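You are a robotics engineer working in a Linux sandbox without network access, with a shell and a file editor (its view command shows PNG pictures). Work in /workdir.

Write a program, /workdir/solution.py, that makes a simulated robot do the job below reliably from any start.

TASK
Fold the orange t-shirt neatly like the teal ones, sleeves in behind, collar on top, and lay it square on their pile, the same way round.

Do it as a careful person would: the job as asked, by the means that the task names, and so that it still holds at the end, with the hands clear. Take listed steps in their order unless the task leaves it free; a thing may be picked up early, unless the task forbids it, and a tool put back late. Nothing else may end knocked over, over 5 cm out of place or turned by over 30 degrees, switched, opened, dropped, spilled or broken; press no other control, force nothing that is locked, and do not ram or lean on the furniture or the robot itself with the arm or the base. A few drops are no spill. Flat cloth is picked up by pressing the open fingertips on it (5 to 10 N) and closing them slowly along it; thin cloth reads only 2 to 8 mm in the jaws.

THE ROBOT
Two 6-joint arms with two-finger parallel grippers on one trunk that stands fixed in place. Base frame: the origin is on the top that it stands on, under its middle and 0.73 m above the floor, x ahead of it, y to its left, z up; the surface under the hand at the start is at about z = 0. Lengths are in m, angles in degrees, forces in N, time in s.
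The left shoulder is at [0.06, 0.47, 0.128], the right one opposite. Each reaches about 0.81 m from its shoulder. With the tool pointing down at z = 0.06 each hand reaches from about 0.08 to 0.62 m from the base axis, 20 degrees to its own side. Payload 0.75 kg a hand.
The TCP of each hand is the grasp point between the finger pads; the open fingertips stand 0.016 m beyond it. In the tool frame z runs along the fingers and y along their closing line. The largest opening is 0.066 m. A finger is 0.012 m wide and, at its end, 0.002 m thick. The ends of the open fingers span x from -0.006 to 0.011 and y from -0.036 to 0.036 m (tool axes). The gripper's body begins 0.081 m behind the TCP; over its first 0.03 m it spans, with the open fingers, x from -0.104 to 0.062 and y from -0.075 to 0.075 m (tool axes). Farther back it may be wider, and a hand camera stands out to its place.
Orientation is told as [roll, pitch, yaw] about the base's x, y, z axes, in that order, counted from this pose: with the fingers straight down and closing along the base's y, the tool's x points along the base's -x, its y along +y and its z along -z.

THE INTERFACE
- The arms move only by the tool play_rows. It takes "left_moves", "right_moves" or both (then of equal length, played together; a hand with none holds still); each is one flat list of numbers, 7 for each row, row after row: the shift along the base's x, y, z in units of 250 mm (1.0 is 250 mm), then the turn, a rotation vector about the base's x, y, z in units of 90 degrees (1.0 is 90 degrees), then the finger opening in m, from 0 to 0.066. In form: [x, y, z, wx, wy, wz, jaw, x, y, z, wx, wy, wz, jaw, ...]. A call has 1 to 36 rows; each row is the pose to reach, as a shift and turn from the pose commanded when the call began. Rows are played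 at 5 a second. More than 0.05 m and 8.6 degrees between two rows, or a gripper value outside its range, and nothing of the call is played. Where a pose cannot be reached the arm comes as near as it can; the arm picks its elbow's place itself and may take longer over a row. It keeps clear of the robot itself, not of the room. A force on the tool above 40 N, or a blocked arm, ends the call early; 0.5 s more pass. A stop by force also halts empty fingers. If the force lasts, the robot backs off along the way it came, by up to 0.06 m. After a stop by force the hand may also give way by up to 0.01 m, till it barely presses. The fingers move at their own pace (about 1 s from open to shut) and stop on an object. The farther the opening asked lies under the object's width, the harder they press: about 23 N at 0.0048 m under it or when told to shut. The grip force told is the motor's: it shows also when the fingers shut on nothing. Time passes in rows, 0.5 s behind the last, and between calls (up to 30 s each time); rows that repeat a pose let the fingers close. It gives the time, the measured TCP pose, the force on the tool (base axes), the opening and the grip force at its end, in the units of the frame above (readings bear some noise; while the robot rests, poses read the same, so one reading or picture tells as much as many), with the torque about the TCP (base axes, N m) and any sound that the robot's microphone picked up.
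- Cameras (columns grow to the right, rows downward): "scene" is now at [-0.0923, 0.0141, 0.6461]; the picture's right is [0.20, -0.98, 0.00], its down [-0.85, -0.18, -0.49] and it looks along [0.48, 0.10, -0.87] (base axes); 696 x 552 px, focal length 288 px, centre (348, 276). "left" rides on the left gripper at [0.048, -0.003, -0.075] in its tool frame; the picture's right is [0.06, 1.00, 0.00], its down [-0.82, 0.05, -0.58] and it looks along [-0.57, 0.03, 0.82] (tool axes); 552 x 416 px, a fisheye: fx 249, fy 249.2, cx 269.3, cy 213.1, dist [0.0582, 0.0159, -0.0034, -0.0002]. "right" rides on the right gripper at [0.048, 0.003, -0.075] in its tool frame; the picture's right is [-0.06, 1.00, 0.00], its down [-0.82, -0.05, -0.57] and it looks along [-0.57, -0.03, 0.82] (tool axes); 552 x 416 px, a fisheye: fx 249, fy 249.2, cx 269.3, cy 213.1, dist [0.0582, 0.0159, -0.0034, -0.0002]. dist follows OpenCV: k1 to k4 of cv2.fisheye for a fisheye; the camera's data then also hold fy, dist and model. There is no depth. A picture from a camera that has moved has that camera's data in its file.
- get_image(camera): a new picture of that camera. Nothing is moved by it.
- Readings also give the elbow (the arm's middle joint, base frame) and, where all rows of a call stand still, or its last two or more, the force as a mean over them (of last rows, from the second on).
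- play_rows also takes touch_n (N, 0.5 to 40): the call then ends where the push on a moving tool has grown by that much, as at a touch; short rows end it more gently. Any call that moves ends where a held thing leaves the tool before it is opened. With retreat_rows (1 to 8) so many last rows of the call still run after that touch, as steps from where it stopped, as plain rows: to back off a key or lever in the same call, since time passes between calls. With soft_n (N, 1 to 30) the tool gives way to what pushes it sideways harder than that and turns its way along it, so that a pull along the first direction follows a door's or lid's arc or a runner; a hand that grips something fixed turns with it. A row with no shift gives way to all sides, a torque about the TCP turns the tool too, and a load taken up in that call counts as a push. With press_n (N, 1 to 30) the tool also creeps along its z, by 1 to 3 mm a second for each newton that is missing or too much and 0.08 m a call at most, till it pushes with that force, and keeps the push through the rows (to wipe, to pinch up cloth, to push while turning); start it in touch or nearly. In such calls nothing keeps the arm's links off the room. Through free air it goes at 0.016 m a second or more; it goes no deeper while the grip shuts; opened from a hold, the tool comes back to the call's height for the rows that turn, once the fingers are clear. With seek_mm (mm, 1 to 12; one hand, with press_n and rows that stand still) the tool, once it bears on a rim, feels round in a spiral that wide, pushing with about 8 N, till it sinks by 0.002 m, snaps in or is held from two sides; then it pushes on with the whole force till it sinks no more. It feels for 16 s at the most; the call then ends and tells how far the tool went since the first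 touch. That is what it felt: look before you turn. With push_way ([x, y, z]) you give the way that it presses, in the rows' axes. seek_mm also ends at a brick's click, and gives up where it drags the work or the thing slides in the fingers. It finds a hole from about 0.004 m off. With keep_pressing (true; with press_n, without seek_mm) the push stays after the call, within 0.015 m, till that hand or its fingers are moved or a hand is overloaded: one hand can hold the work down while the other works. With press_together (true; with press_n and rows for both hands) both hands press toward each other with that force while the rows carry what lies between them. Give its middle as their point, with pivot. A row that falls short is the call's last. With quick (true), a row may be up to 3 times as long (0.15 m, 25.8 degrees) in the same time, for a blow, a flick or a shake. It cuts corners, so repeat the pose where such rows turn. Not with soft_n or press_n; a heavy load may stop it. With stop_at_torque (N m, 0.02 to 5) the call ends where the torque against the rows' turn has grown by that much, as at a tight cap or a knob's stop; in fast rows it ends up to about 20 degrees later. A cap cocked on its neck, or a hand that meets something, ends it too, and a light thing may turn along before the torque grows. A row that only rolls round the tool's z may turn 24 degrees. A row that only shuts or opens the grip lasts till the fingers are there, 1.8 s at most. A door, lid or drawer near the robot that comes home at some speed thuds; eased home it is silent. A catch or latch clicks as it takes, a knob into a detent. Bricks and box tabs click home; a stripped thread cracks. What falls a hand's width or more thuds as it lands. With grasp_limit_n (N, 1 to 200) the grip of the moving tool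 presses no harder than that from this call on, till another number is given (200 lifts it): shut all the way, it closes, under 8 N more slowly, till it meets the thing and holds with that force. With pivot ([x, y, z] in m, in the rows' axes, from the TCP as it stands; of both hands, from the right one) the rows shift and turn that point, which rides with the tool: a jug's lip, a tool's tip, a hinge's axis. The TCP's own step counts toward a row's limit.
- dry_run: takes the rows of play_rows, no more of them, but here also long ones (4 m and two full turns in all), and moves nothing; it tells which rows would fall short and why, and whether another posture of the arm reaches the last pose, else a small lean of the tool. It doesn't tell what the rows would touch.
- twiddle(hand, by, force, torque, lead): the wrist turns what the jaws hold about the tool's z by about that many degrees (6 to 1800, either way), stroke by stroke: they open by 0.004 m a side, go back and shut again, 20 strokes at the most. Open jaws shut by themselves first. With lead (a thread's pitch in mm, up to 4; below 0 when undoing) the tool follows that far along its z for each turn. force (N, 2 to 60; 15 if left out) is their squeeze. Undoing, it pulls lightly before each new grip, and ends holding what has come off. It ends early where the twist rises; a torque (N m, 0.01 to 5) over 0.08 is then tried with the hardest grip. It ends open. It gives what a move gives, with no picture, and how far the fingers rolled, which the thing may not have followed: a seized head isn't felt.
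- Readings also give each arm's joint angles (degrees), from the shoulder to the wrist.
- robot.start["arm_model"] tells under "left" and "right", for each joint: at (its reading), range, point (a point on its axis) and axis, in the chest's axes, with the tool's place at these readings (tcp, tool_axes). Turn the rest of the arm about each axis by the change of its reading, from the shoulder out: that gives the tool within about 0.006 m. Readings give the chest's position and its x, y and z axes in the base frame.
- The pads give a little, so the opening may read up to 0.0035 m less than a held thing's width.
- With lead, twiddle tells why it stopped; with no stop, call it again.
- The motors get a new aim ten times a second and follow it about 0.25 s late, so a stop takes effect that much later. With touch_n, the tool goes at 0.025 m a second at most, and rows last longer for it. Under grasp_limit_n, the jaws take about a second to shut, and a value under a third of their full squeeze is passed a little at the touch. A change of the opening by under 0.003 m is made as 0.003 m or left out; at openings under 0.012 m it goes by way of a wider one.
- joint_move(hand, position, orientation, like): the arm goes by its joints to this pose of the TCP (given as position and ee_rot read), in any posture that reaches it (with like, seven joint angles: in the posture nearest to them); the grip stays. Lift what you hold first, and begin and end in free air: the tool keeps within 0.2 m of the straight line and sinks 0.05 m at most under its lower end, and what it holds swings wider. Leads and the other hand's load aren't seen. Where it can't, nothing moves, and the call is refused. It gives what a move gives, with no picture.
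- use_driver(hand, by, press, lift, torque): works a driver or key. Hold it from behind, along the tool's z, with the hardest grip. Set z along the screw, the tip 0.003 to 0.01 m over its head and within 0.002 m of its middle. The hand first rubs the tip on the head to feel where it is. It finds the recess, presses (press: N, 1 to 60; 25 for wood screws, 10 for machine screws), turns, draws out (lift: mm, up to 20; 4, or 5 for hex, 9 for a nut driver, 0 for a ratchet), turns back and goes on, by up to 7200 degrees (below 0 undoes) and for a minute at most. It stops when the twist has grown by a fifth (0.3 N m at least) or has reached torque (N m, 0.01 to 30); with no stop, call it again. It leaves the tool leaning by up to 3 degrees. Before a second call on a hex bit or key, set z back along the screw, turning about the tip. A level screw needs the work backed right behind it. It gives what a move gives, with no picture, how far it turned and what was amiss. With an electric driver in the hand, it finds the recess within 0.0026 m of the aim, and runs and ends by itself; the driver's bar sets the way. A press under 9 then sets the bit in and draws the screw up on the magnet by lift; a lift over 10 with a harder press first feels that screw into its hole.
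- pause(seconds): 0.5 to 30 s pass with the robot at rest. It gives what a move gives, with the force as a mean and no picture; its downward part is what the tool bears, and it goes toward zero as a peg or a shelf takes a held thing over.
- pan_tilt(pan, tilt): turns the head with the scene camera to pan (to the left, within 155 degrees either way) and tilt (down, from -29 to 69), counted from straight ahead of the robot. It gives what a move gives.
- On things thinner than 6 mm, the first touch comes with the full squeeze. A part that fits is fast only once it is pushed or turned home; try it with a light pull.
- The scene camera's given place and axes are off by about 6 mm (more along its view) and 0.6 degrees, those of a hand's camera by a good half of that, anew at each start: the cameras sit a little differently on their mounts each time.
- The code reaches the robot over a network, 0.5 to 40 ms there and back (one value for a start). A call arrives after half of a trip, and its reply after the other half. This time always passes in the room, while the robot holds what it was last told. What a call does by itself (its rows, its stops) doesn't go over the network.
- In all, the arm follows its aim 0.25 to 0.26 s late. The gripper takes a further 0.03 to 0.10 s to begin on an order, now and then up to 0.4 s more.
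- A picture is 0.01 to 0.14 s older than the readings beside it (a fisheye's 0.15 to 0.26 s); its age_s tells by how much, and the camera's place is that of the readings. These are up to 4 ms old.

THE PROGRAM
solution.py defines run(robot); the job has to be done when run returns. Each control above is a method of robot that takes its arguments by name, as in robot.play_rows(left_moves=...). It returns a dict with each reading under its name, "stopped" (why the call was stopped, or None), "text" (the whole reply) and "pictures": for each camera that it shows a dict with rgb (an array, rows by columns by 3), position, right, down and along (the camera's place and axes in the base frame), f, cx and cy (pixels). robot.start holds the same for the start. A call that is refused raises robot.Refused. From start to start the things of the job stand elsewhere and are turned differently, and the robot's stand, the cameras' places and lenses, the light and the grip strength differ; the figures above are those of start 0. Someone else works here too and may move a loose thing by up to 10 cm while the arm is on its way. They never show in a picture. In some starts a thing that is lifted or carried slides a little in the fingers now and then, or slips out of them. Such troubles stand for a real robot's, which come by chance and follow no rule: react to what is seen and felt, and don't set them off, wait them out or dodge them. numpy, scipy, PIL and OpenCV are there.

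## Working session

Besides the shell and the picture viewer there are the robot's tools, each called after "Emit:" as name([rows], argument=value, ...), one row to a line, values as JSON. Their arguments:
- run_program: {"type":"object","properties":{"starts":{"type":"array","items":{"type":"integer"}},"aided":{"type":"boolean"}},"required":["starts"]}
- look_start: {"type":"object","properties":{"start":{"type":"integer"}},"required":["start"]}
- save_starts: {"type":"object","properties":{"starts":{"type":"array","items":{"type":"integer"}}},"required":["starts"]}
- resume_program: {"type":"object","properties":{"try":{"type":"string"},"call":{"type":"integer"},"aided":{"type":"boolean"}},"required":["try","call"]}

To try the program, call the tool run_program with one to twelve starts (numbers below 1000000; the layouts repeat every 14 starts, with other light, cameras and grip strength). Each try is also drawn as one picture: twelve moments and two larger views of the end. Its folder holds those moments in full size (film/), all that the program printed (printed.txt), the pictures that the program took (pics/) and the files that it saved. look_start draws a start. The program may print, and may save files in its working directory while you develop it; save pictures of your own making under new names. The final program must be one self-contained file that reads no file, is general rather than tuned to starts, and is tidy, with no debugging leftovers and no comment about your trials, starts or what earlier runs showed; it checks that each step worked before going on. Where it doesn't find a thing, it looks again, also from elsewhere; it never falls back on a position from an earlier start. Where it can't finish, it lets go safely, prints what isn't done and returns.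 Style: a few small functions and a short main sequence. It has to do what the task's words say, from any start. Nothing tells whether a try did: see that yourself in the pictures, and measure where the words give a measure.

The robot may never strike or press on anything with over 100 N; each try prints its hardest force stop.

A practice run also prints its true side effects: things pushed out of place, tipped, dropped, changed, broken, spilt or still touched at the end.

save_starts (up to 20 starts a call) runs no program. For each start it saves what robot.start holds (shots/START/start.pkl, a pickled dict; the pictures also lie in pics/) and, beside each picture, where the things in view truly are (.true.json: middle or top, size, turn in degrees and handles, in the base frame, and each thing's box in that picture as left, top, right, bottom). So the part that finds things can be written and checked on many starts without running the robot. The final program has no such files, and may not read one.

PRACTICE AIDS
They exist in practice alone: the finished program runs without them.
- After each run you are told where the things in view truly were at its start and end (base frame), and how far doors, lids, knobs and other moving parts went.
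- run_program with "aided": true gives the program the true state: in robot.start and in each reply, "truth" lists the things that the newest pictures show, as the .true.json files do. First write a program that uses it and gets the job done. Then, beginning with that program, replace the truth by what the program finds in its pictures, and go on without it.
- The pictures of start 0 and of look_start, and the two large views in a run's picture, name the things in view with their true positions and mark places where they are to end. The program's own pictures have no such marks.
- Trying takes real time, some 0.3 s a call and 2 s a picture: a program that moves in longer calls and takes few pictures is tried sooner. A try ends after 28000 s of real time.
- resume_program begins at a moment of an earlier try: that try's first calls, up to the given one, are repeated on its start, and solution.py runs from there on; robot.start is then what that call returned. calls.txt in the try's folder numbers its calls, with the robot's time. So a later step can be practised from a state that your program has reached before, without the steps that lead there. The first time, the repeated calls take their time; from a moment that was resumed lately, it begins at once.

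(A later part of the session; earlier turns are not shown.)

View /tmp/a.png

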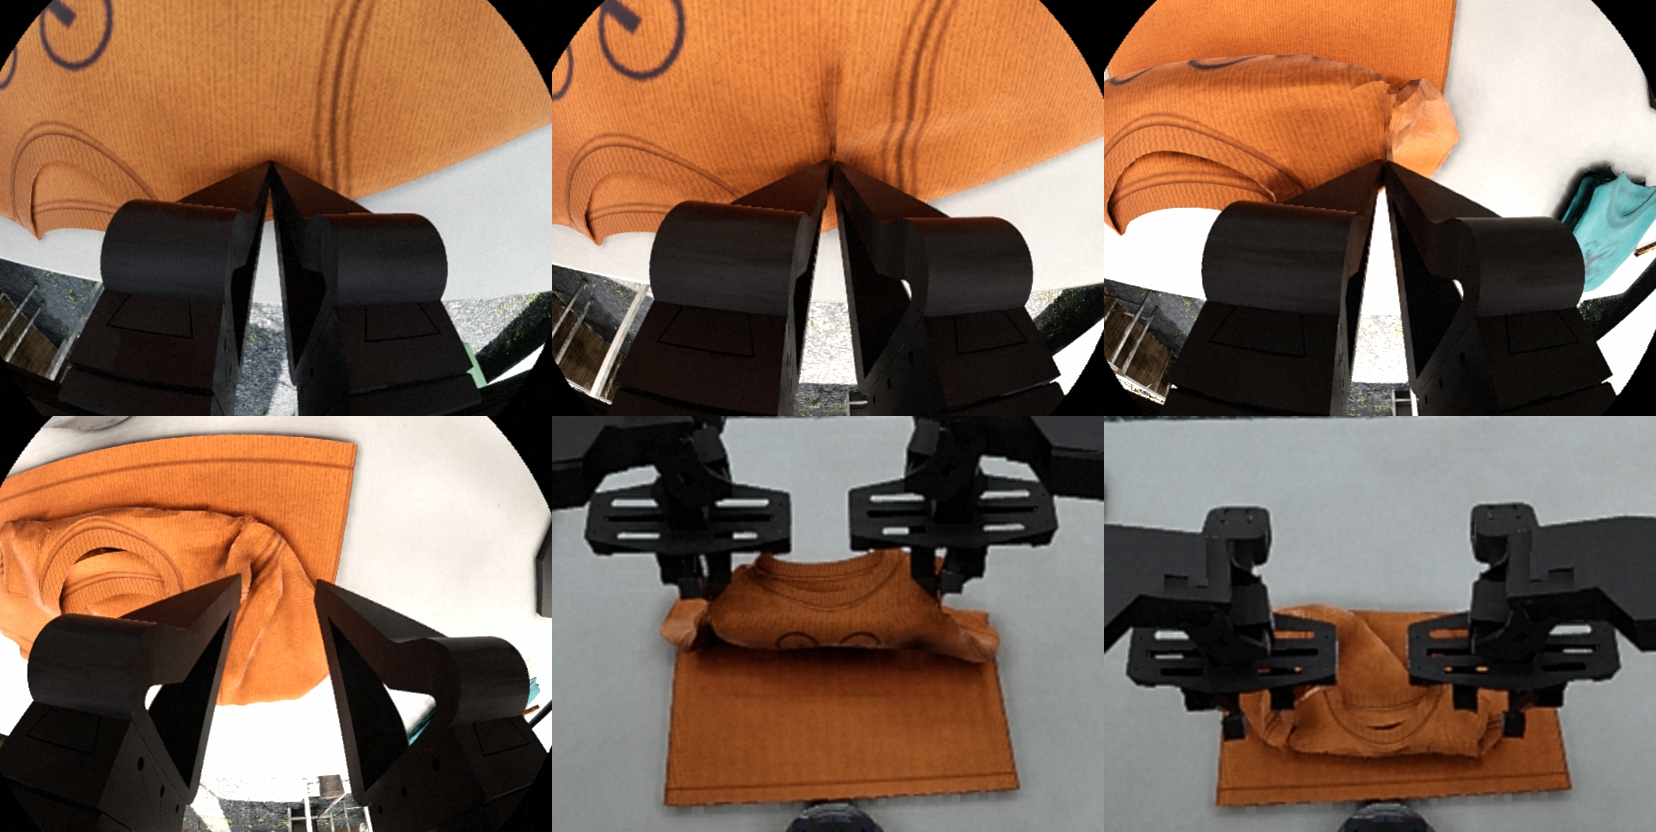

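```bash
cd /workdir; which gcc cc g++ clang tcc; python3 -c "import numba" ; python3 -c "import mujoco"; python3 -c "import matplotlib"; cat > dev/lib1.py <<'E'
import numpy as np, cv2, time
from scipy.spatial.transform import Rotation as Rot
HANDS=('left','right')
DOWN=np.array([0,0,-0.016])
def rot(r,p,y): return Rot.from_euler('xyz',[r,p,y],degrees=True)
def extra(r):
    return [l for l in r['text'].split('\n') if not l.startswith(('left_','right_','chest','head','t:')) and 'joints allow' not in l]
def reach(h,tip,R):
    w=np.array(tip)+R.apply([0,0,0.216]); return np.linalg.norm(w-[0.06,0.47 if h=='left' else -0.47,0.128])
class Arms:
    def __init__(s,robot):
        s.robot=robot; s.last=robot.start; s.t0=time.time()
        s.cmd={h:[s.tip(h),s.ori(h),s.last[h+'_finger_gap']] for h in HANDS}
    def tip(s,h): return np.array(s.last[h+'_position'])+s.ori(h).apply(DOWN)
    def ori(s,h): return rot(*s.last[h+'_ee_rot'])
    def show(s,tag,hs=HANDS):
        r=s.last
        for h in hs:
            print(f"{tag} t={r['t']} {h[0]} tip={np.round(s.tip(h)*1e3).astype(int).tolist()} cmd={np.round(s.cmd[h][0]*1e3).astype(int).tolist()} rot={r[h+'_ee_rot']} F={r[h+'_ft_force']} T={r[h+'_ft_torque']} gap={r[h+'_finger_gap']} gf={r[h+'_grasp_force']}")
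        if extra(r) or r['stopped']: print('   !!',r['stopped'],extra(r))
    def rows(s,h,p):
        P,R,_=s.cmd[h]; P=P-R.apply(DOWN)
        return [float(v) for q,r,g in p for v in (*((q-r.apply(DOWN)-P)/0.25),*((r*R.inv()).as_rotvec()/(np.pi/2)),min(g,0.066))]
    def play(s,paths,**kw):
        n=len(next(iter(paths.values())))
        for h,p in paths.items():
            m=max(reach(h,q,r) for q,r,g in p)
            if m>0.598: print('   reach',h,round(m,3))
        for i in range(0,n,36):
            s.last=s.robot.play_rows(**{h+'_moves':s.rows(h,p[i:i+36]) for h,p in paths.items()},**kw)
            for h,p in paths.items():
                s.cmd[h]=list(p[i:i+36][-1])
                if s.last['stopped'] or 'press_n' in kw: s.cmd[h][0]=s.tip(h)
            if s.last['stopped']: break
        return s.last
    def go(s,step=0.04,turn=7.5,jaw=0.015,hold=0,opts={},**goals):
        ways={h:[tuple(s.cmd[h])]+[ (np.array(p,float),r,g) for p,r,g in (w if isinstance(w,list) else [w])] for h,w in goals.items()}
        paths={h:[] for h in ways}
        for k in range(1,len(next(iter(ways.values())))):
            n=max(1,*[int(np.ceil(max(np.linalg.norm(w[k][0]-w[k-1][0])/step,np.degrees((w[k][1]*w[k-1][1].inv()).magnitude())/turn,abs(w[k][2]-w[k-1][2])/jaw))) for w in ways.values()])
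            for h,w in ways.items():
                (p0,r0,g0),(p1,r1,g1)=w[k-1],w[k]
                d=(r1*r0.inv()).as_rotvec()
                paths[h]+=[(p0+(p1-p0)*t,Rot.from_rotvec(d*t)*r0,g0+(g1-g0)*t) for t in np.arange(1,n+1)/n]
        for h in paths: paths[h]+=[paths[h][-1]]*hold
        return s.play(paths,**opts)
    def pics(s,*cams):
        for c in cams: r=s.robot.get_image(camera=c)
        return r
def layout(robot):
    c=[t for t in robot.start['truth'] if 'teal' in t['name']][0]['centre']
    T=[(311,426),(305,400),(283,381),(388,432),(268,300),(330,392),(298,426),(286,418),(354,435),(312,388),(342,417),(365,432),(311,400),(356,444)]
    return int(np.argmin([np.hypot(a-c[0]*1e3,b-c[1]*1e3) for a,b in T]))
def S(u,v,z):
    a=np.radians(1.9)
    return np.array([0.0595+u*np.cos(a)-v*np.sin(a),-0.0075+u*np.sin(a)+v*np.cos(a),z])
E
cat > dev/e3.py <<'E'
def run(robot):
    A=Arms(robot); k=layout(robot)
    g,depth,lean={0:(0.05,0.012,0),1:(0.066,0.012,30),2:(0.04,0.018,30),3:(0.05,0.008,30),5:(0.066,0.018,0),6:(0.05,0.012,45)}[k]
    print(k,g,depth,lean)
    def both(v,z,g,roll=0,sp=0):
        return dict(left=(S(0.385+sp,v,z),rot(roll,0,2)*rot(0,-35,0),g),right=(S(0.05-sp,v,z),rot(roll,0,2)*rot(0,15,0),g))
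    def seq(ws): return {h:[w[h] for w in ws] for h in HANDS}
    w=both(0.097,0.07,g); l=w['left']; r=w['right']
    A.go(left=[(l[0]+[0,0,0.05],l[1],g),l],right=[((0.16,-0.05,0.15),r[1],g),r]); A.show('above')
    A.pics('left','right')
    A.go(**seq([both(0.097,0.015,g),both(0.097,-depth,g)]),step=0.012,hold=1); A.show('press')
    A.pics('left','right')
    A.go(**both(0.097,-depth,0),jaw=0.008,hold=1); A.show('shut')
    A.pics('left','right')
    A.go(**seq([both(0.08,0.04,0),both(0.0,0.14,0,-lean*0.7,0.004),both(-0.035,0.185,0,-lean,0.004)]),step=0.03); A.show('up')
    A.pics('left','right','scene')
    A.go(**seq([both(0.0,0.13,0,-lean,0.004),both(0.05,0.07,0,-lean*0.7,0.004),both(0.10,0.03,0,0,0.004),both(0.115,0.015,0,0,0.004)]),step=0.025); A.show('down')
    A.pics('left','right','scene')
    A.go(**seq([both(0.115,0.015,0.035,0,0.004),both(0.115,0.08,0.035,0,0.004)])); A.show('off')
    r=A.pics('left','right','scene');print(r['truth'][0], time.time()-A.t0)
E
cat dev/lib1.py dev/e3.py > solution.py; python3 - <<'E'
exec(open('/workdir/dev/lib1.py').read())
for lean in (0,30,45):
  for v,z,roll in [(0.097,0.07,0),(0.097,0,0),(0,0.14,-.7*lean),(-0.035,0.185,-lean),(0.05,0.07,-.7*lean),(0.115,0.015,0),(0.115,0.08,0)]:
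    print(lean,v,z,round(reach('left',S(0.389,v,z),rot(roll,0,2)*rot(0,-35,0)),3),round(reach('right',S(0.046,v,z),rot(roll,0,2)*rot(0,15,0)),3))
E
```

```text
0 0.097 0.07 0.47 0.591
0 0.097 0 0.457 0.577
0 0 0.14 0.571 0.525
0 -0.035 0.185 0.616 0.517
0 0.05 0.07 0.509 0.547
0 0.115 0.015 0.444 0.597
0 0.115 0.08 0.458 0.611
30 0.097 0.07 0.47 0.591
30 0.097 0 0.457 0.577
30 0 0.14 0.514 0.587
30 -0.035 0.185 0.535 0.594
30 0.05 0.07 0.454 0.614
30 0.115 0.015 0.444 0.597
30 0.115 0.08 0.458 0.611
45 0.097 0.07 0.47 0.591
45 0.097 0 0.457 0.577
45 0 0.14 0.486 0.613
45 -0.035 0.185 0.495 0.621
45 0.05 0.07 0.427 0.643
45 0.115 0.015 0.444 0.597
45 0.115 0.08 0.458 0.611
which: no gcc in (/usr/local/sbin:/usr/local/bin:/usr/sbin:/usr/bin:/sbin:/bin)
which: no cc in (/usr/local/sbin:/usr/local/bin:/usr/sbin:/usr/bin:/sbin:/bin)
which: no g++ in (/usr/local/sbin:/usr/local/bin:/usr/sbin:/usr/bin:/sbin:/bin)
which: no clang in (/usr/local/sbin:/usr/local/bin:/usr/sbin:/usr/bin:/sbin:/bin)
which: no tcc in (/usr/local/sbin:/usr/local/bin:/usr/sbin:/usr/bin:/sbin:/bin)
Traceback (most recent call last):
  File "<string>", line 1, in <module>
    import numba
ModuleNotFoundError: No module named 'numba'
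Traceback (most recent call last):
  File "<string>", line 1, in <module>
    import matplotlib
ModuleNotFoundError: No module named 'matplotlib'
```

```bash
cd /workdir; python3 - <<'E'
s=open('dev/lib1.py').read()
s=s.replace("class Arms:","""def within(h,tip,R,most=0.592):
    out=np.array(tip)+[0,0,0.216]-[0.06,0.47 if h=='left' else -0.47,0.128]
    ax=np.cross([0,0,-1.],out); ax/=np.linalg.norm(ax)
    for a in np.arange(0,60,0.5):
        Q=Rot.from_rotvec(ax*np.radians(a))*R
        if reach(h,tip,Q)<=most: break
    return Q
class Arms:""")
s=s.replace("[ (np.array(p,float),r,g) for","[ (np.array(p,float),within(h,p,r),g) for")
open('dev/lib1.py','w').write(s)
E
cat dev/lib1.py dev/e3.py > solution.py
```

```text
(no output)
```

Emit:
run_program(starts=[0,1,2,3,5,6], aided=true)

```text
start 0: the program ran to its end; ended at 23 s after 21 calls; force stops 0; side effects: none; picture: runs/005_start0/film.png
truly, at the start (base frame, m): orange t-shirt middle [0.291, 0.0, 0.002], its own corners (two of the hem, then the upper outer ends) [[0.054, 0.159, 0.002], [0.065, -0.174, 0.002], [0.415, -0.248, 0.003], [0.397, 0.256, 0.003]], the middle of its top edge [0.494, 0.007, 0.002], 100% lying open; folded teal t-shirt middle [0.311, 0.426, 0.031], turned 71.0 degrees; folded teal t-shirt middle [0.313, 0.42, 0.01], turned 69.0 degrees
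truly, at the end (base frame, m): orange t-shirt middle [0.288, 0.008, 0.005], its own corners (two of the hem, then the upper outer ends) [[0.065, 0.05, 0.002], [0.057, -0.126, 0.002], [0.405, -0.21, 0.002], [0.4, 0.006, 0.001]], the middle of its top edge [0.484, 0.04, 0.002], 76% lying open; folded teal t-shirt middle [0.313, 0.42, 0.01], turned 69.0 degrees; folded teal t-shirt middle [0.311, 0.426, 0.031], turned 71.0 degrees
0 0.05 0.012 0
above t=2.5 l tip=[442, 104, 78] cmd=[441, 102, 70] rot=[-0.6, -35.4, 2.1] F=[0.5, -0.7, 3.6] T=[0.12, 0.05, 0.13] gap=0.0505 gf=0.0
above t=2.5 r tip=[108, 87, 72] cmd=[106, 91, 70] rot=[0.0, 14.1, 1.5] F=[-2.4, -12.4, -1.5] T=[0.11, -0.1, -0.02] gap=0.05 gf=0.1
press t=5.5 l tip=[444, 100, 10] cmd=[441, 102, -12] rot=[-1.4, -36.9, 1.7] F=[-2.1, -1.7, 15.8] T=[0.43, 0.05, 0.14] gap=0.0496 gf=0.0
press t=5.5 r tip=[108, 93, 7] cmd=[106, 91, -12] rot=[1.9, 14.1, 1.9] F=[2.7, 6.1, 19.3] T=[-0.04, -0.05, 0.05] gap=0.0495 gf=0.1
shut t=9.8 l tip=[445, 98, 10] cmd=[441, 102, -12] rot=[-1.9, -37.2, 1.9] F=[0.6, -2.2, 14.8] T=[0.0, 0.02, 0.04] gap=0.0041 gf=21.7
shut t=9.8 r tip=[107, 95, 7] cmd=[106, 91, -12] rot=[2.3, 14.1, 2.0] F=[2.6, 6.3, 17.6] T=[-0.22, -0.03, 0.04] gap=0.0035 gf=22.7
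up t=12.2 l tip=[447, -29, 183] cmd=[449, -30, 185] rot=[-7.5, -38.8, 5.8] F=[-7.8, 14.3, -3.8] T=[-0.1, 0.11, -0.08] gap=0.004 gf=21.4
up t=12.2 r tip=[107, -37, 177] cmd=[107, -41, 185] rot=[-0.8, 14.6, 1.4] F=[1.2, 8.9, 2.7] T=[0.19, -0.01, -0.06] gap=0.0034 gf=23.2
down t=15.0 l tip=[441, 118, 12] cmd=[444, 120, 15] rot=[0.2, -35.0, 1.1] F=[3.8, -8.7, 2.7] T=[0.03, 0.06, 0.12] gap=0.0041 gf=21.2
down t=15.0 r tip=[105, 104, 17] cmd=[102, 109, 15] rot=[1.2, 13.9, 2.0] F=[-1.5, -14.4, 1.0] T=[-0.08, -0.03, 0.04] gap=0.0034 gf=22.9
off t=22.7 l tip=[440, 124, 62] cmd=[444, 120, 80] rot=[1.9, -34.1, 0.2] F=[-0.6, 0.6, -4.4] T=[-0.1, -0.06, -0.1] gap=0.0349 gf=0.1
off t=22.7 r tip=[102, 104, 56] cmd=[102, 109, 80] rot=[3.2, 14.0, 2.3] F=[0.2, 0.3, -3.3] T=[0.15, -0.08, -0.01] gap=0.0354 gf=0.1
{'name': 'orange t-shirt', 'centre': [0.288, 0.008, 0.005], 'corners': [[0.469, 0.133, 0.02], [0.06, 0.109, 0.013], [0.057, -0.126, 0.002], [0.405, -0.21, 0.002]], 'top_z': 0.028, 'own_corners': [[0.065, 0.05, 0.002], [0.057, -0.126, 0.002], [0.405, -0.21, 0.002], [0.4, 0.006, 0.001]], 'lies_open': 0.76, 'neck': [0.484, 0.04, 0.002]} 339.9185152053833

start 1: the program ran to its end; ended at 26 s after 21 calls; force stops 0; side effects: none; picture: runs/005_start1/film.png
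truly, at the start (base frame, m): orange t-shirt middle [0.291, 0.0, 0.002], its own corners (two of the hem, then the upper outer ends) [[0.054, 0.159, 0.002], [0.065, -0.174, 0.002], [0.415, -0.248, 0.003], [0.397, 0.256, 0.003]], the middle of its top edge [0.494, 0.007, 0.002], 100% lying open; folded teal t-shirt middle [0.305, 0.4, 0.031], turned 111.0 degrees; folded teal t-shirt middle [0.307, 0.396, 0.01], turned 108.0 degrees
truly, at the end (base frame, m): orange t-shirt middle [0.287, 0.018, 0.004], its own corners (two of the hem, then the upper outer ends) [[0.054, 0.086, 0.002], [0.062, -0.111, 0.002], [0.409, -0.195, 0.002], [0.384, -0.032, 0.001]], the middle of its top edge [0.489, 0.06, 0.002], 75% lying open; folded teal t-shirt middle [0.307, 0.396, 0.01], turned 108.0 degrees; folded teal t-shirt middle [0.305, 0.4, 0.031], turned 111.0 degrees
1 0.066 0.012 30
above t=2.7 l tip=[439, 103, 78] cmd=[441, 102, 70] rot=[-0.5, -35.4, 2.0] F=[0.4, -2.1, 2.6] T=[0.11, 0.1, 0.12] gap=0.066 gf=0.1
above t=2.7 r tip=[108, 87, 72] cmd=[106, 91, 70] rot=[0.0, 14.1, 1.7] F=[-2.3, -13.8, -3.0] T=[0.12, -0.12, -0.03] gap=0.066 gf=0.1
press t=5.1 l tip=[442, 100, 4] cmd=[441, 102, -12] rot=[-1.5, -36.3, 2.6] F=[-0.8, -1.2, 10.2] T=[-0.01, 0.01, 0.15] gap=0.066 gf=0.0
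press t=5.1 r tip=[107, 91, 0] cmd=[106, 91, -12] rot=[1.2, 14.1, 2.0] F=[3.0, 9.0, 14.5] T=[0.07, -0.01, 0.05] gap=0.0656 gf=0.2
shut t=13.9 l tip=[442, 99, 4] cmd=[441, 102, -12] rot=[-1.6, -36.4, 2.5] F=[-2.1, 1.0, 11.8] T=[0.03, 0.01, 0.07] gap=0.0034 gf=31.8
shut t=13.9 r tip=[107, 92, 0] cmd=[106, 91, -12] rot=[1.5, 14.2, 2.0] F=[1.8, 5.1, 10.8] T=[-0.04, -0.05, 0.02] gap=0.0061 gf=4.7
up t=16.4 l tip=[448, -28, 169] cmd=[449, -30, 185] rot=[-33.0, -29.8, 20.2] F=[-3.6, 4.3, -3.5] T=[0.24, 0.02, 0.05] gap=0.0034 gf=33.0
up t=16.4 r tip=[106, -26, 151] cmd=[107, -41, 185] rot=[-27.8, 13.1, -5.0] F=[3.9, 12.6, 0.3] T=[0.17, 0.01, 0.03] gap=0.0037 gf=31.9
   !! None ['right hand out of reach, approached as far as the arm can: row 9 (row 9: joint 5 at its end (1 is at the shoulder); short by 0.024 m and 4.0 degrees)']
down t=19.1 l tip=[442, 119, 21] cmd=[444, 120, 15] rot=[-0.8, -35.5, 1.9] F=[-1.0, -2.0, 2.1] T=[0.05, 0.06, 0.11] gap=0.0034 gf=32.1
down t=19.1 r tip=[105, 117, 2] cmd=[102, 109, 15] rot=[5.2, 13.9, 2.4] F=[-1.2, -13.1, 5.2] T=[-0.33, -0.02, 0.05] gap=0.0037 gf=32.3
off t=25.9 l tip=[441, 126, 63] cmd=[444, 120, 80] rot=[1.8, -34.3, 0.7] F=[-0.4, 1.0, -3.8] T=[-0.07, -0.07, -0.08] gap=0.0354 gf=0.0
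off t=25.9 r tip=[101, 118, 39] cmd=[102, 109, 80] rot=[7.3, 14.0, 3.3] F=[2.6, 11.3, -1.3] T=[0.19, -0.03, -0.06] gap=0.0347 gf=0.1
{'name': 'orange t-shirt', 'centre': [0.287, 0.018, 0.004], 'corners': [[0.062, 0.139, 0.011], [0.062, -0.111, 0.002], [0.409, -0.195, 0.002], [0.501, 0.115, 0.006]], 'top_z': 0.023, 'own_corners': [[0.054, 0.086, 0.002], [0.062, -0.111, 0.002], [0.409, -0.195, 0.002], [0.384, -0.032, 0.001]], 'lies_open': 0.75, 'neck': [0.489, 0.06, 0.002]} 441.9578413963318

start 2: the program ran to its end; ended at 16 s after 21 calls; force stops 0; side effects: none; picture: runs/005_start2/film.png
truly, at the start (base frame, m): orange t-shirt middle [0.291, 0.0, 0.002], its own corners (two of the hem, then the upper outer ends) [[0.054, 0.159, 0.002], [0.065, -0.174, 0.002], [0.415, -0.248, 0.003], [0.397, 0.256, 0.003]], the middle of its top edge [0.494, 0.007, 0.002], 100% lying open; folded teal t-shirt middle [0.283, 0.381, 0.031], turned 84.0 degrees; folded teal t-shirt middle [0.285, 0.383, 0.01], turned 81.0 degrees
truly, at the end (base frame, m): orange t-shirt middle [0.285, 0.016, 0.005], its own corners (two of the hem, then the upper outer ends) [[0.057, 0.082, 0.002], [0.056, -0.119, 0.002], [0.405, -0.205, 0.002], [0.397, 0.0, 0.001]], the middle of its top edge [0.484, 0.05, 0.002], 77% lying open; folded teal t-shirt middle [0.285, 0.383, 0.01], turned 81.0 degrees; folded teal t-shirt middle [0.283, 0.381, 0.031], turned 84.0 degrees
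2 0.04 0.018 30
above t=2.5 l tip=[440, 104, 76] cmd=[441, 102, 70] rot=[-0.3, -35.1, 2.0] F=[1.3, -1.8, 3.0] T=[0.13, 0.09, 0.13] gap=0.04 gf=0.1
above t=2.5 r tip=[110, 86, 70] cmd=[106, 91, 70] rot=[-0.3, 14.4, 1.8] F=[-1.8, -14.9, -3.3] T=[0.11, -0.12, -0.04] gap=0.04 gf=0.1
press t=4.9 l tip=[446, 100, 6] cmd=[441, 102, -18] rot=[-1.2, -37.0, 1.5] F=[-1.8, -0.3, 17.8] T=[0.56, 0.11, 0.21] gap=0.0402 gf=0.5
press t=4.9 r tip=[108, 92, -3] cmd=[106, 91, -18] rot=[1.2, 14.3, 1.7] F=[4.1, 7.3, 17.6] T=[-0.48, 0.02, 0.07] gap=0.0402 gf=0.5
shut t=7.7 l tip=[447, 99, 6] cmd=[441, 102, -18] rot=[-1.8, -37.3, 1.8] F=[-0.6, 1.2, 18.3] T=[-0.01, -0.11, -0.19] gap=0.0034 gf=28.0
shut t=7.7 r tip=[107, 94, -3] cmd=[106, 91, -18] rot=[2.0, 14.4, 1.8] F=[3.3, 10.8, 15.2] T=[-0.19, 0.12, 0.08] gap=0.0034 gf=32.8
up t=10.3 l tip=[448, -27, 170] cmd=[449, -30, 185] rot=[-33.1, -29.8, 20.2] F=[-4.0, 4.8, -3.1] T=[0.19, 0.08, 0.05] gap=0.0034 gf=27.3
up t=10.3 r tip=[107, -24, 146] cmd=[107, -41, 185] rot=[-27.9, 13.2, -5.0] F=[0.7, -0.6, -4.4] T=[0.22, -0.07, -0.04] gap=0.0032 gf=32.6
   !! None ['right hand out of reach, approached as far as the arm can: row 10 (row 10: joint 5 at its end (1 is at the shoulder); short by 0.027 m and 4.0 degrees)']
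down t=13.2 l tip=[442, 120, 19] cmd=[444, 120, 15] rot=[-0.7, -35.3, 1.8] F=[0.5, -2.8, 2.1] T=[0.04, 0.07, 0.13] gap=0.0034 gf=27.9
down t=13.2 r tip=[104, 121, -1] cmd=[102, 109, 15] rot=[5.6, 14.0, 2.8] F=[-1.8, -16.2, 3.8] T=[-0.11, -0.07, -0.01] gap=0.003 gf=32.7
off t=15.6 l tip=[439, 125, 61] cmd=[444, 120, 80] rot=[2.1, -33.8, 0.4] F=[-1.3, 2.7, -3.5] T=[-0.11, -0.06, -0.1] gap=0.0354 gf=0.0
off t=15.6 r tip=[100, 120, 38] cmd=[102, 109, 80] rot=[8.2, 13.9, 3.6] F=[2.5, 15.0, 0.3] T=[0.17, -0.04, -0.01] gap=0.0346 gf=0.1
{'name': 'orange t-shirt', 'centre': [0.285, 0.016, 0.005], 'corners': [[0.462, 0.147, 0.006], [0.059, 0.135, 0.012], [0.056, -0.119, 0.002], [0.405, -0.205, 0.002]], 'top_z': 0.024, 'own_corners': [[0.057, 0.082, 0.002], [0.056, -0.119, 0.002], [0.405, -0.205, 0.002], [0.397, 0.0, 0.001]], 'lies_open': 0.77, 'neck': [0.484, 0.05, 0.002]} 219.4896321296692

start 3: the program ran to its end; ended at 26 s after 21 calls; force stops 0; side effects: none; picture: runs/005_start3/film.png
truly, at the start (base frame, m): orange t-shirt middle [0.291, 0.0, 0.002], its own corners (two of the hem, then the upper outer ends) [[0.054, 0.159, 0.002], [0.065, -0.174, 0.002], [0.415, -0.248, 0.003], [0.397, 0.256, 0.003]], the middle of its top edge [0.494, 0.007, 0.002], 100% lying open; folded teal t-shirt middle [0.388, 0.432, 0.031], turned 97.0 degrees; folded teal t-shirt middle [0.388, 0.424, 0.01], turned 94.0 degrees
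truly, at the end (base frame, m): orange t-shirt middle [0.29, 0.018, 0.005], its own corners (two of the hem, then the upper outer ends) [[0.066, 0.065, 0.002], [0.062, -0.124, 0.002], [0.411, -0.201, 0.002], [0.372, 0.078, 0.001]], the middle of its top edge [0.487, 0.056, 0.002], 78% lying open; folded teal t-shirt middle [0.388, 0.424, 0.01], turned 94.0 degrees; folded teal t-shirt middle [0.388, 0.432, 0.031], turned 97.0 degrees
3 0.05 0.008 30
above t=3.2 l tip=[440, 103, 77] cmd=[441, 102, 70] rot=[-0.5, -35.7, 1.9] F=[1.3, -1.7, 3.3] T=[0.15, 0.13, 0.12] gap=0.0495 gf=0.0
above t=3.2 r tip=[108, 90, 70] cmd=[106, 91, 70] rot=[0.0, 14.3, 1.9] F=[-2.9, -16.1, -2.9] T=[0.17, -0.09, -0.04] gap=0.0491 gf=0.1
press t=5.4 l tip=[443, 100, 9] cmd=[441, 102, -8] rot=[-1.5, -36.8, 2.4] F=[-1.6, -0.5, 11.1] T=[0.09, 0.04, 0.15] gap=0.0491 gf=0.0
press t=5.4 r tip=[108, 93, 3] cmd=[106, 91, -8] rot=[1.0, 14.3, 2.1] F=[3.0, 8.7, 14.3] T=[-0.03, 0.05, 0.05] gap=0.0488 gf=0.1
shut t=13.2 l tip=[442, 98, 9] cmd=[441, 102, -8] rot=[-1.8, -36.9, 1.8] F=[1.1, -4.1, 13.2] T=[0.15, 0.0, 0.13] gap=0.0059 gf=3.6
shut t=13.2 r tip=[107, 93, 3] cmd=[106, 91, -8] rot=[1.5, 14.5, 2.0] F=[1.6, 6.8, 12.2] T=[-0.18, 0.02, 0.02] gap=0.0055 gf=5.6
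up t=15.6 l tip=[447, -26, 165] cmd=[449, -30, 185] rot=[-32.7, -30.1, 20.0] F=[-3.0, 2.7, -2.3] T=[0.26, 0.08, 0.05] gap=0.0035 gf=33.1
up t=15.6 r tip=[107, -23, 148] cmd=[107, -41, 185] rot=[-27.3, 12.8, -4.9] F=[3.1, 14.5, 1.5] T=[0.28, -0.01, -0.01] gap=0.0031 gf=32.8
   !! None ['right hand out of reach, approached as far as the arm can: row 9 (row 9: joint 5 at its end (1 is at the shoulder); short by 0.026 m and 4.0 degrees)']
down t=18.5 l tip=[442, 119, 22] cmd=[444, 120, 15] rot=[-0.7, -35.6, 2.3] F=[0.8, -2.1, 3.7] T=[0.07, 0.07, 0.13] gap=0.0035 gf=32.9
down t=18.5 r tip=[104, 122, 5] cmd=[102, 109, 15] rot=[6.0, 14.1, 3.0] F=[-1.0, -12.3, 9.4] T=[-0.22, 0.02, 0.01] gap=0.0031 gf=33.0
off t=26.2 l tip=[441, 123, 63] cmd=[444, 120, 80] rot=[1.9, -34.4, 0.3] F=[-0.8, 0.5, -4.3] T=[-0.14, -0.06, -0.11] gap=0.0347 gf=0.2
off t=26.2 r tip=[102, 121, 33] cmd=[102, 109, 80] rot=[7.1, 13.9, 3.5] F=[1.1, 7.6, -3.0] T=[0.18, -0.11, -0.06] gap=0.0347 gf=0.1
{'name': 'orange t-shirt', 'centre': [0.29, 0.018, 0.005], 'corners': [[0.465, 0.152, 0.006], [0.063, 0.126, 0.013], [0.062, -0.124, 0.002], [0.411, -0.201, 0.002]], 'top_z': 0.021, 'own_corners': [[0.066, 0.065, 0.002], [0.062, -0.124, 0.002], [0.411, -0.201, 0.002], [0.372, 0.078, 0.001]], 'lies_open': 0.78, 'neck': [0.487, 0.056, 0.002]} 397.0387120246887

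start 5: the program ran to its end; ended at 18 s after 21 calls; force stops 0; side effects: none; picture: runs/005_start5/film.png
truly, at the start (base frame, m): orange t-shirt middle [0.291, 0.0, 0.002], its own corners (two of the hem, then the upper outer ends) [[0.054, 0.159, 0.002], [0.065, -0.174, 0.002], [0.415, -0.248, 0.003], [0.397, 0.256, 0.003]], the middle of its top edge [0.494, 0.007, 0.002], 100% lying open; folded teal t-shirt middle [0.33, 0.392, 0.031], turned 101.0 degrees; folded teal t-shirt middle [0.331, 0.382, 0.01], turned 99.0 degrees
truly, at the end (base frame, m): orange t-shirt middle [0.292, 0.013, 0.005], its own corners (two of the hem, then the upper outer ends) [[0.063, 0.094, 0.002], [0.068, -0.133, 0.002], [0.419, -0.201, 0.002], [0.389, 0.015, 0.001]], the middle of its top edge [0.488, 0.052, 0.007], 78% lying open; folded teal t-shirt middle [0.331, 0.382, 0.01], turned 99.0 degrees; folded teal t-shirt middle [0.33, 0.392, 0.031], turned 101.0 degrees
5 0.066 0.018 0
above t=2.5 l tip=[441, 104, 79] cmd=[441, 102, 70] rot=[-0.8, -35.8, 2.4] F=[0.8, -2.5, 2.8] T=[0.1, 0.1, 0.13] gap=0.0661 gf=0.1
above t=2.5 r tip=[107, 87, 70] cmd=[106, 91, 70] rot=[-0.1, 14.2, 1.5] F=[-2.9, -12.6, -0.9] T=[0.09, -0.07, -0.01] gap=0.0661 gf=0.1
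press t=4.9 l tip=[445, 99, 8] cmd=[441, 102, -18] rot=[-1.3, -37.3, 1.3] F=[-1.2, -1.1, 17.5] T=[0.68, 0.09, 0.18] gap=0.0661 gf=0.2
press t=4.9 r tip=[106, 95, 11] cmd=[106, 91, -18] rot=[2.3, 14.1, 1.7] F=[1.8, 2.7, 27.6] T=[-1.2, -0.11, 0.08] gap=0.0661 gf=0.3
shut t=9.0 l tip=[446, 98, 8] cmd=[441, 102, -18] rot=[-2.2, -37.5, 2.1] F=[-0.5, -0.5, 18.9] T=[0.04, 0.03, 0.06] gap=0.0042 gf=33.2
shut t=9.0 r tip=[107, 97, 11] cmd=[106, 91, -18] rot=[3.0, 14.3, 2.3] F=[-0.4, -8.5, 19.0] T=[-0.12, -0.03, -0.05] gap=0.0034 gf=32.2
up t=11.5 l tip=[448, -29, 183] cmd=[449, -30, 185] rot=[-7.3, -39.0, 5.8] F=[-7.5, 14.6, -4.8] T=[-0.1, 0.04, -0.08] gap=0.0042 gf=32.9
up t=11.5 r tip=[107, -37, 176] cmd=[107, -41, 185] rot=[-1.1, 14.8, 1.7] F=[2.6, 8.6, 1.1] T=[0.19, -0.02, -0.04] gap=0.0034 gf=31.6
down t=14.3 l tip=[440, 119, 10] cmd=[444, 120, 15] rot=[0.5, -35.1, 1.1] F=[3.7, -8.5, 0.7] T=[0.08, 0.05, 0.11] gap=0.0042 gf=33.6
down t=14.3 r tip=[105, 105, 17] cmd=[102, 109, 15] rot=[1.2, 14.2, 2.0] F=[-1.8, -13.7, 1.2] T=[-0.11, -0.03, 0.05] gap=0.0034 gf=31.9
off t=17.6 l tip=[440, 124, 62] cmd=[444, 120, 80] rot=[2.2, -34.2, 0.0] F=[-0.9, 0.4, -4.8] T=[-0.09, -0.08, -0.09] gap=0.0353 gf=0.1
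off t=17.6 r tip=[102, 104, 54] cmd=[102, 109, 80] rot=[3.0, 14.2, 2.2] F=[0.5, 0.8, -3.5] T=[0.15, -0.13, -0.06] gap=0.0353 gf=0.0
{'name': 'orange t-shirt', 'centre': [0.292, 0.013, 0.005], 'corners': [[0.501, 0.102, 0.007], [0.064, 0.125, 0.021], [0.068, -0.133, 0.002], [0.419, -0.201, 0.002]], 'top_z': 0.029, 'own_corners': [[0.063, 0.094, 0.002], [0.068, -0.133, 0.002], [0.419, -0.201, 0.002], [0.389, 0.015, 0.001]], 'lies_open': 0.78, 'neck': [0.488, 0.052, 0.007]} 274.45199751853943

start 6: the program ran to its end; ended at 17 s after 21 calls; force stops 0; side effects: none; picture: runs/005_start6/film.png
truly, at the start (base frame, m): orange t-shirt middle [0.291, 0.0, 0.002], its own corners (two of the hem, then the upper outer ends) [[0.054, 0.159, 0.002], [0.065, -0.174, 0.002], [0.415, -0.248, 0.003], [0.397, 0.256, 0.003]], the middle of its top edge [0.494, 0.007, 0.002], 100% lying open; folded teal t-shirt middle [0.298, 0.426, 0.031], turned 104.0 degrees; folded teal t-shirt middle [0.299, 0.417, 0.01], turned 101.0 degrees
truly, at the end (base frame, m): orange t-shirt middle [0.28, 0.013, 0.004], its own corners (two of the hem, then the upper outer ends) [[0.057, 0.072, 0.002], [0.044, -0.113, 0.002], [0.387, -0.215, 0.002], [0.401, 0.003, 0.001]], the middle of its top edge [0.481, 0.036, 0.002], 79% lying open; folded teal t-shirt middle [0.299, 0.417, 0.01], turned 101.0 degrees; folded teal t-shirt middle [0.298, 0.426, 0.031], turned 104.0 degrees
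6 0.05 0.012 45
above t=2.5 l tip=[440, 104, 75] cmd=[441, 102, 70] rot=[-0.5, -35.2, 1.9] F=[1.4, -1.6, 2.7] T=[0.14, 0.09, 0.11] gap=0.05 gf=0.0
above t=2.5 r tip=[108, 88, 70] cmd=[106, 91, 70] rot=[0.1, 14.2, 1.8] F=[-2.4, -13.1, -1.5] T=[0.17, -0.08, 0.02] gap=0.05 gf=0.2
press t=4.9 l tip=[444, 101, 9] cmd=[441, 102, -12] rot=[-1.2, -36.9, 1.4] F=[-1.5, -0.5, 16.1] T=[0.57, 0.07, 0.23] gap=0.0504 gf=0.4
press t=4.9 r tip=[108, 90, -1] cmd=[106, 91, -12] rot=[0.8, 14.4, 1.7] F=[3.3, 6.1, 13.7] T=[-0.57, 0.03, 0.08] gap=0.0504 gf=1.3
shut t=8.4 l tip=[445, 101, 8] cmd=[441, 102, -12] rot=[-1.5, -36.9, 1.9] F=[0.4, 1.4, 15.0] T=[0.21, -0.06, 0.06] gap=0.0032 gf=33.0
shut t=8.4 r tip=[108, 91, -2] cmd=[106, 91, -12] rot=[1.2, 14.4, 1.8] F=[1.6, 1.1, 9.3] T=[-0.15, 0.0, 0.05] gap=0.0032 gf=32.6
up t=11.0 l tip=[448, -29, 155] cmd=[449, -30, 185] rot=[-47.7, -23.9, 27.5] F=[0.3, -0.9, -3.1] T=[0.21, 0.09, 0.1] gap=0.0032 gf=33.2
up t=11.0 r tip=[109, -22, 147] cmd=[107, -41, 185] rot=[-27.5, 11.3, -5.0] F=[3.4, 9.2, 0.5] T=[0.29, 0.0, -0.07] gap=0.0032 gf=32.8
   !! None ['right hand out of reach, approached as far as the arm can: row 9 (row 9: joint 5 at its end (1 is at the shoulder); short by 0.028 m and 4.0 degrees)']
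down t=14.2 l tip=[441, 120, 21] cmd=[444, 120, 15] rot=[-0.5, -35.3, 1.7] F=[-0.1, -1.5, 2.9] T=[0.08, 0.12, 0.15] gap=0.0032 gf=33.2
down t=14.2 r tip=[102, 122, 0] cmd=[102, 109, 15] rot=[5.4, 14.5, 3.0] F=[-0.4, -12.7, 5.3] T=[-0.12, -0.05, -0.01] gap=0.0032 gf=33.0
off t=17.3 l tip=[439, 126, 61] cmd=[444, 120, 80] rot=[2.1, -34.1, 0.1] F=[0.1, 1.1, -4.2] T=[-0.15, -0.09, -0.11] gap=0.0353 gf=0.1
off t=17.3 r tip=[101, 121, 34] cmd=[102, 109, 80] rot=[7.5, 14.3, 3.7] F=[1.8, 14.7, -0.4] T=[0.18, -0.1, -0.03] gap=0.0349 gf=0.1
{'name': 'orange t-shirt', 'centre': [0.28, 0.013, 0.004], 'corners': [[0.059, 0.129, 0.017], [0.044, -0.113, 0.002], [0.387, -0.215, 0.002], [0.464, 0.144, 0.004]], 'top_z': 0.025, 'own_corners': [[0.057, 0.072, 0.002], [0.044, -0.113, 0.002], [0.387, -0.215, 0.002], [0.401, 0.003, 0.001]], 'lies_open': 0.79, 'neck': [0.481, 0.036, 0.002]} 256.6346263885498
```

```bash
cd /workdir/runs; ls -la --time-style=full-iso */printed.txt
```

```text
-rw-r--r-- 1 agent agent 6561 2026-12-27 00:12:30.939425735 +0000 003_start0/printed.txt
-rw-r--r-- 1 agent agent 2075 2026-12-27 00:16:19.831434101 +0000 004_start0/printed.txt
-rw-r--r-- 1 agent agent 2089 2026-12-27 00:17:07.823435855 +0000 004_start8/printed.txt
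-rw-r--r-- 1 agent agent 1968 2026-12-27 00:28:10.079460060 +0000 005_start0/printed.txt
-rw-r--r-- 1 agent agent 2148 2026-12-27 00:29:55.251463904 +0000 005_start1/printed.txt
-rw-r--r-- 1 agent agent 2151 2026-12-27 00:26:13.203455788 +0000 005_start2/printed.txt
-rw-r--r-- 1 agent agent 2141 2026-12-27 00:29:09.823462244 +0000 005_start3/printed.txt
-rw-r--r-- 1 agent agent 1986 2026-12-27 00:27:07.199457762 +0000 005_start5/printed.txt
-rw-r--r-- 1 agent agent 2140 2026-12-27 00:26:49.663457121 +0000 005_start6/printed.txt
```

```bash
cd /workdir; cat > dev/view.py <<'E'
import cv2,numpy as np,json,glob,sys,os
def load(path):
    p={k:(np.array(v) if isinstance(v,list) else v) for k,v in json.load(open(path[:-4]+'.json')).items()}
    p['rgb']=cv2.imread(path)[:,:,::-1].copy(); return p
def project(p,P):
    d=P-p['position']
    x,y,z=d@p['right'],d@p['down'],d@p['along']
    if p.get('model')=='fisheye':
        r=np.hypot(x,y)+1e-9;th=np.arctan2(r,z);k=p['dist']
        td=th*(1+k[0]*th**2+k[1]*th**4+k[2]*th**6+k[3]*th**8)
        return p['cx']+p['f']*td*x/r,p['cy']+p['fy']*td*y/r
    return p['cx']+p['f']*x/z,p['cy']+p['f']*y/z
def top(p,x0,x1,y0,y1,z,res=0.001):
    xs=x1-res*np.arange(round((x1-x0)/res));ys=y1-res*np.arange(round((y1-y0)/res))
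    X,Y=np.meshgrid(xs,ys,indexing='ij')
    u,v=project(p,np.stack([X,Y,np.full_like(X,z)],-1))
    return cv2.remap(p['rgb'],u.astype('f4'),v.astype('f4'),cv2.INTER_CUBIC)
def sheet(ims,n,out='/tmp/a.png',labels=None):
    h=max(i.shape[0] for i in ims);w=max(i.shape[1] for i in ims)
    S=np.zeros((h*((len(ims)+n-1)//n),w*n,3),'u1')
    for k,i in enumerate(ims):
        S[k//n*h:k//n*h+i.shape[0],k%n*w:k%n*w+i.shape[1]]=i
        if labels: cv2.putText(S,str(labels[k]),(k%n*w+4,k//n*h+16),0,0.55,(255,255,0),2)
    cv2.imwrite(out,S[:,:,::-1])
def pics(run,cam): return sorted(glob.glob(f'{run}/pics/*_{cam}.png'))
def runs(n): return sorted(glob.glob(f'/workdir/runs/{n:03d}_*'),key=lambda s:int(s.split('start')[-1].split('_')[0]))
def small(i,f): return cv2.resize(i,None,fx=f,fy=f,interpolation=cv2.INTER_AREA)
E
python3 - <<'E'
import sys;sys.path.insert(0,'/workdir/dev')
from view import *
R=runs(5)
sheet([top(load(pics(r,'scene')[-1]),0,0.58,-0.28,0.3,0.004,0.0012) for r in R],3,labels=[r[-7:] for r in R])
r=R[1]
sheet([small(load(p)['rgb'],0.5) for r in (R[0],R[1]) for c in ('left','right') for p in pics(r,c)[2:]],5,'/tmp/b.png')
E
```

```text
(no output)
```

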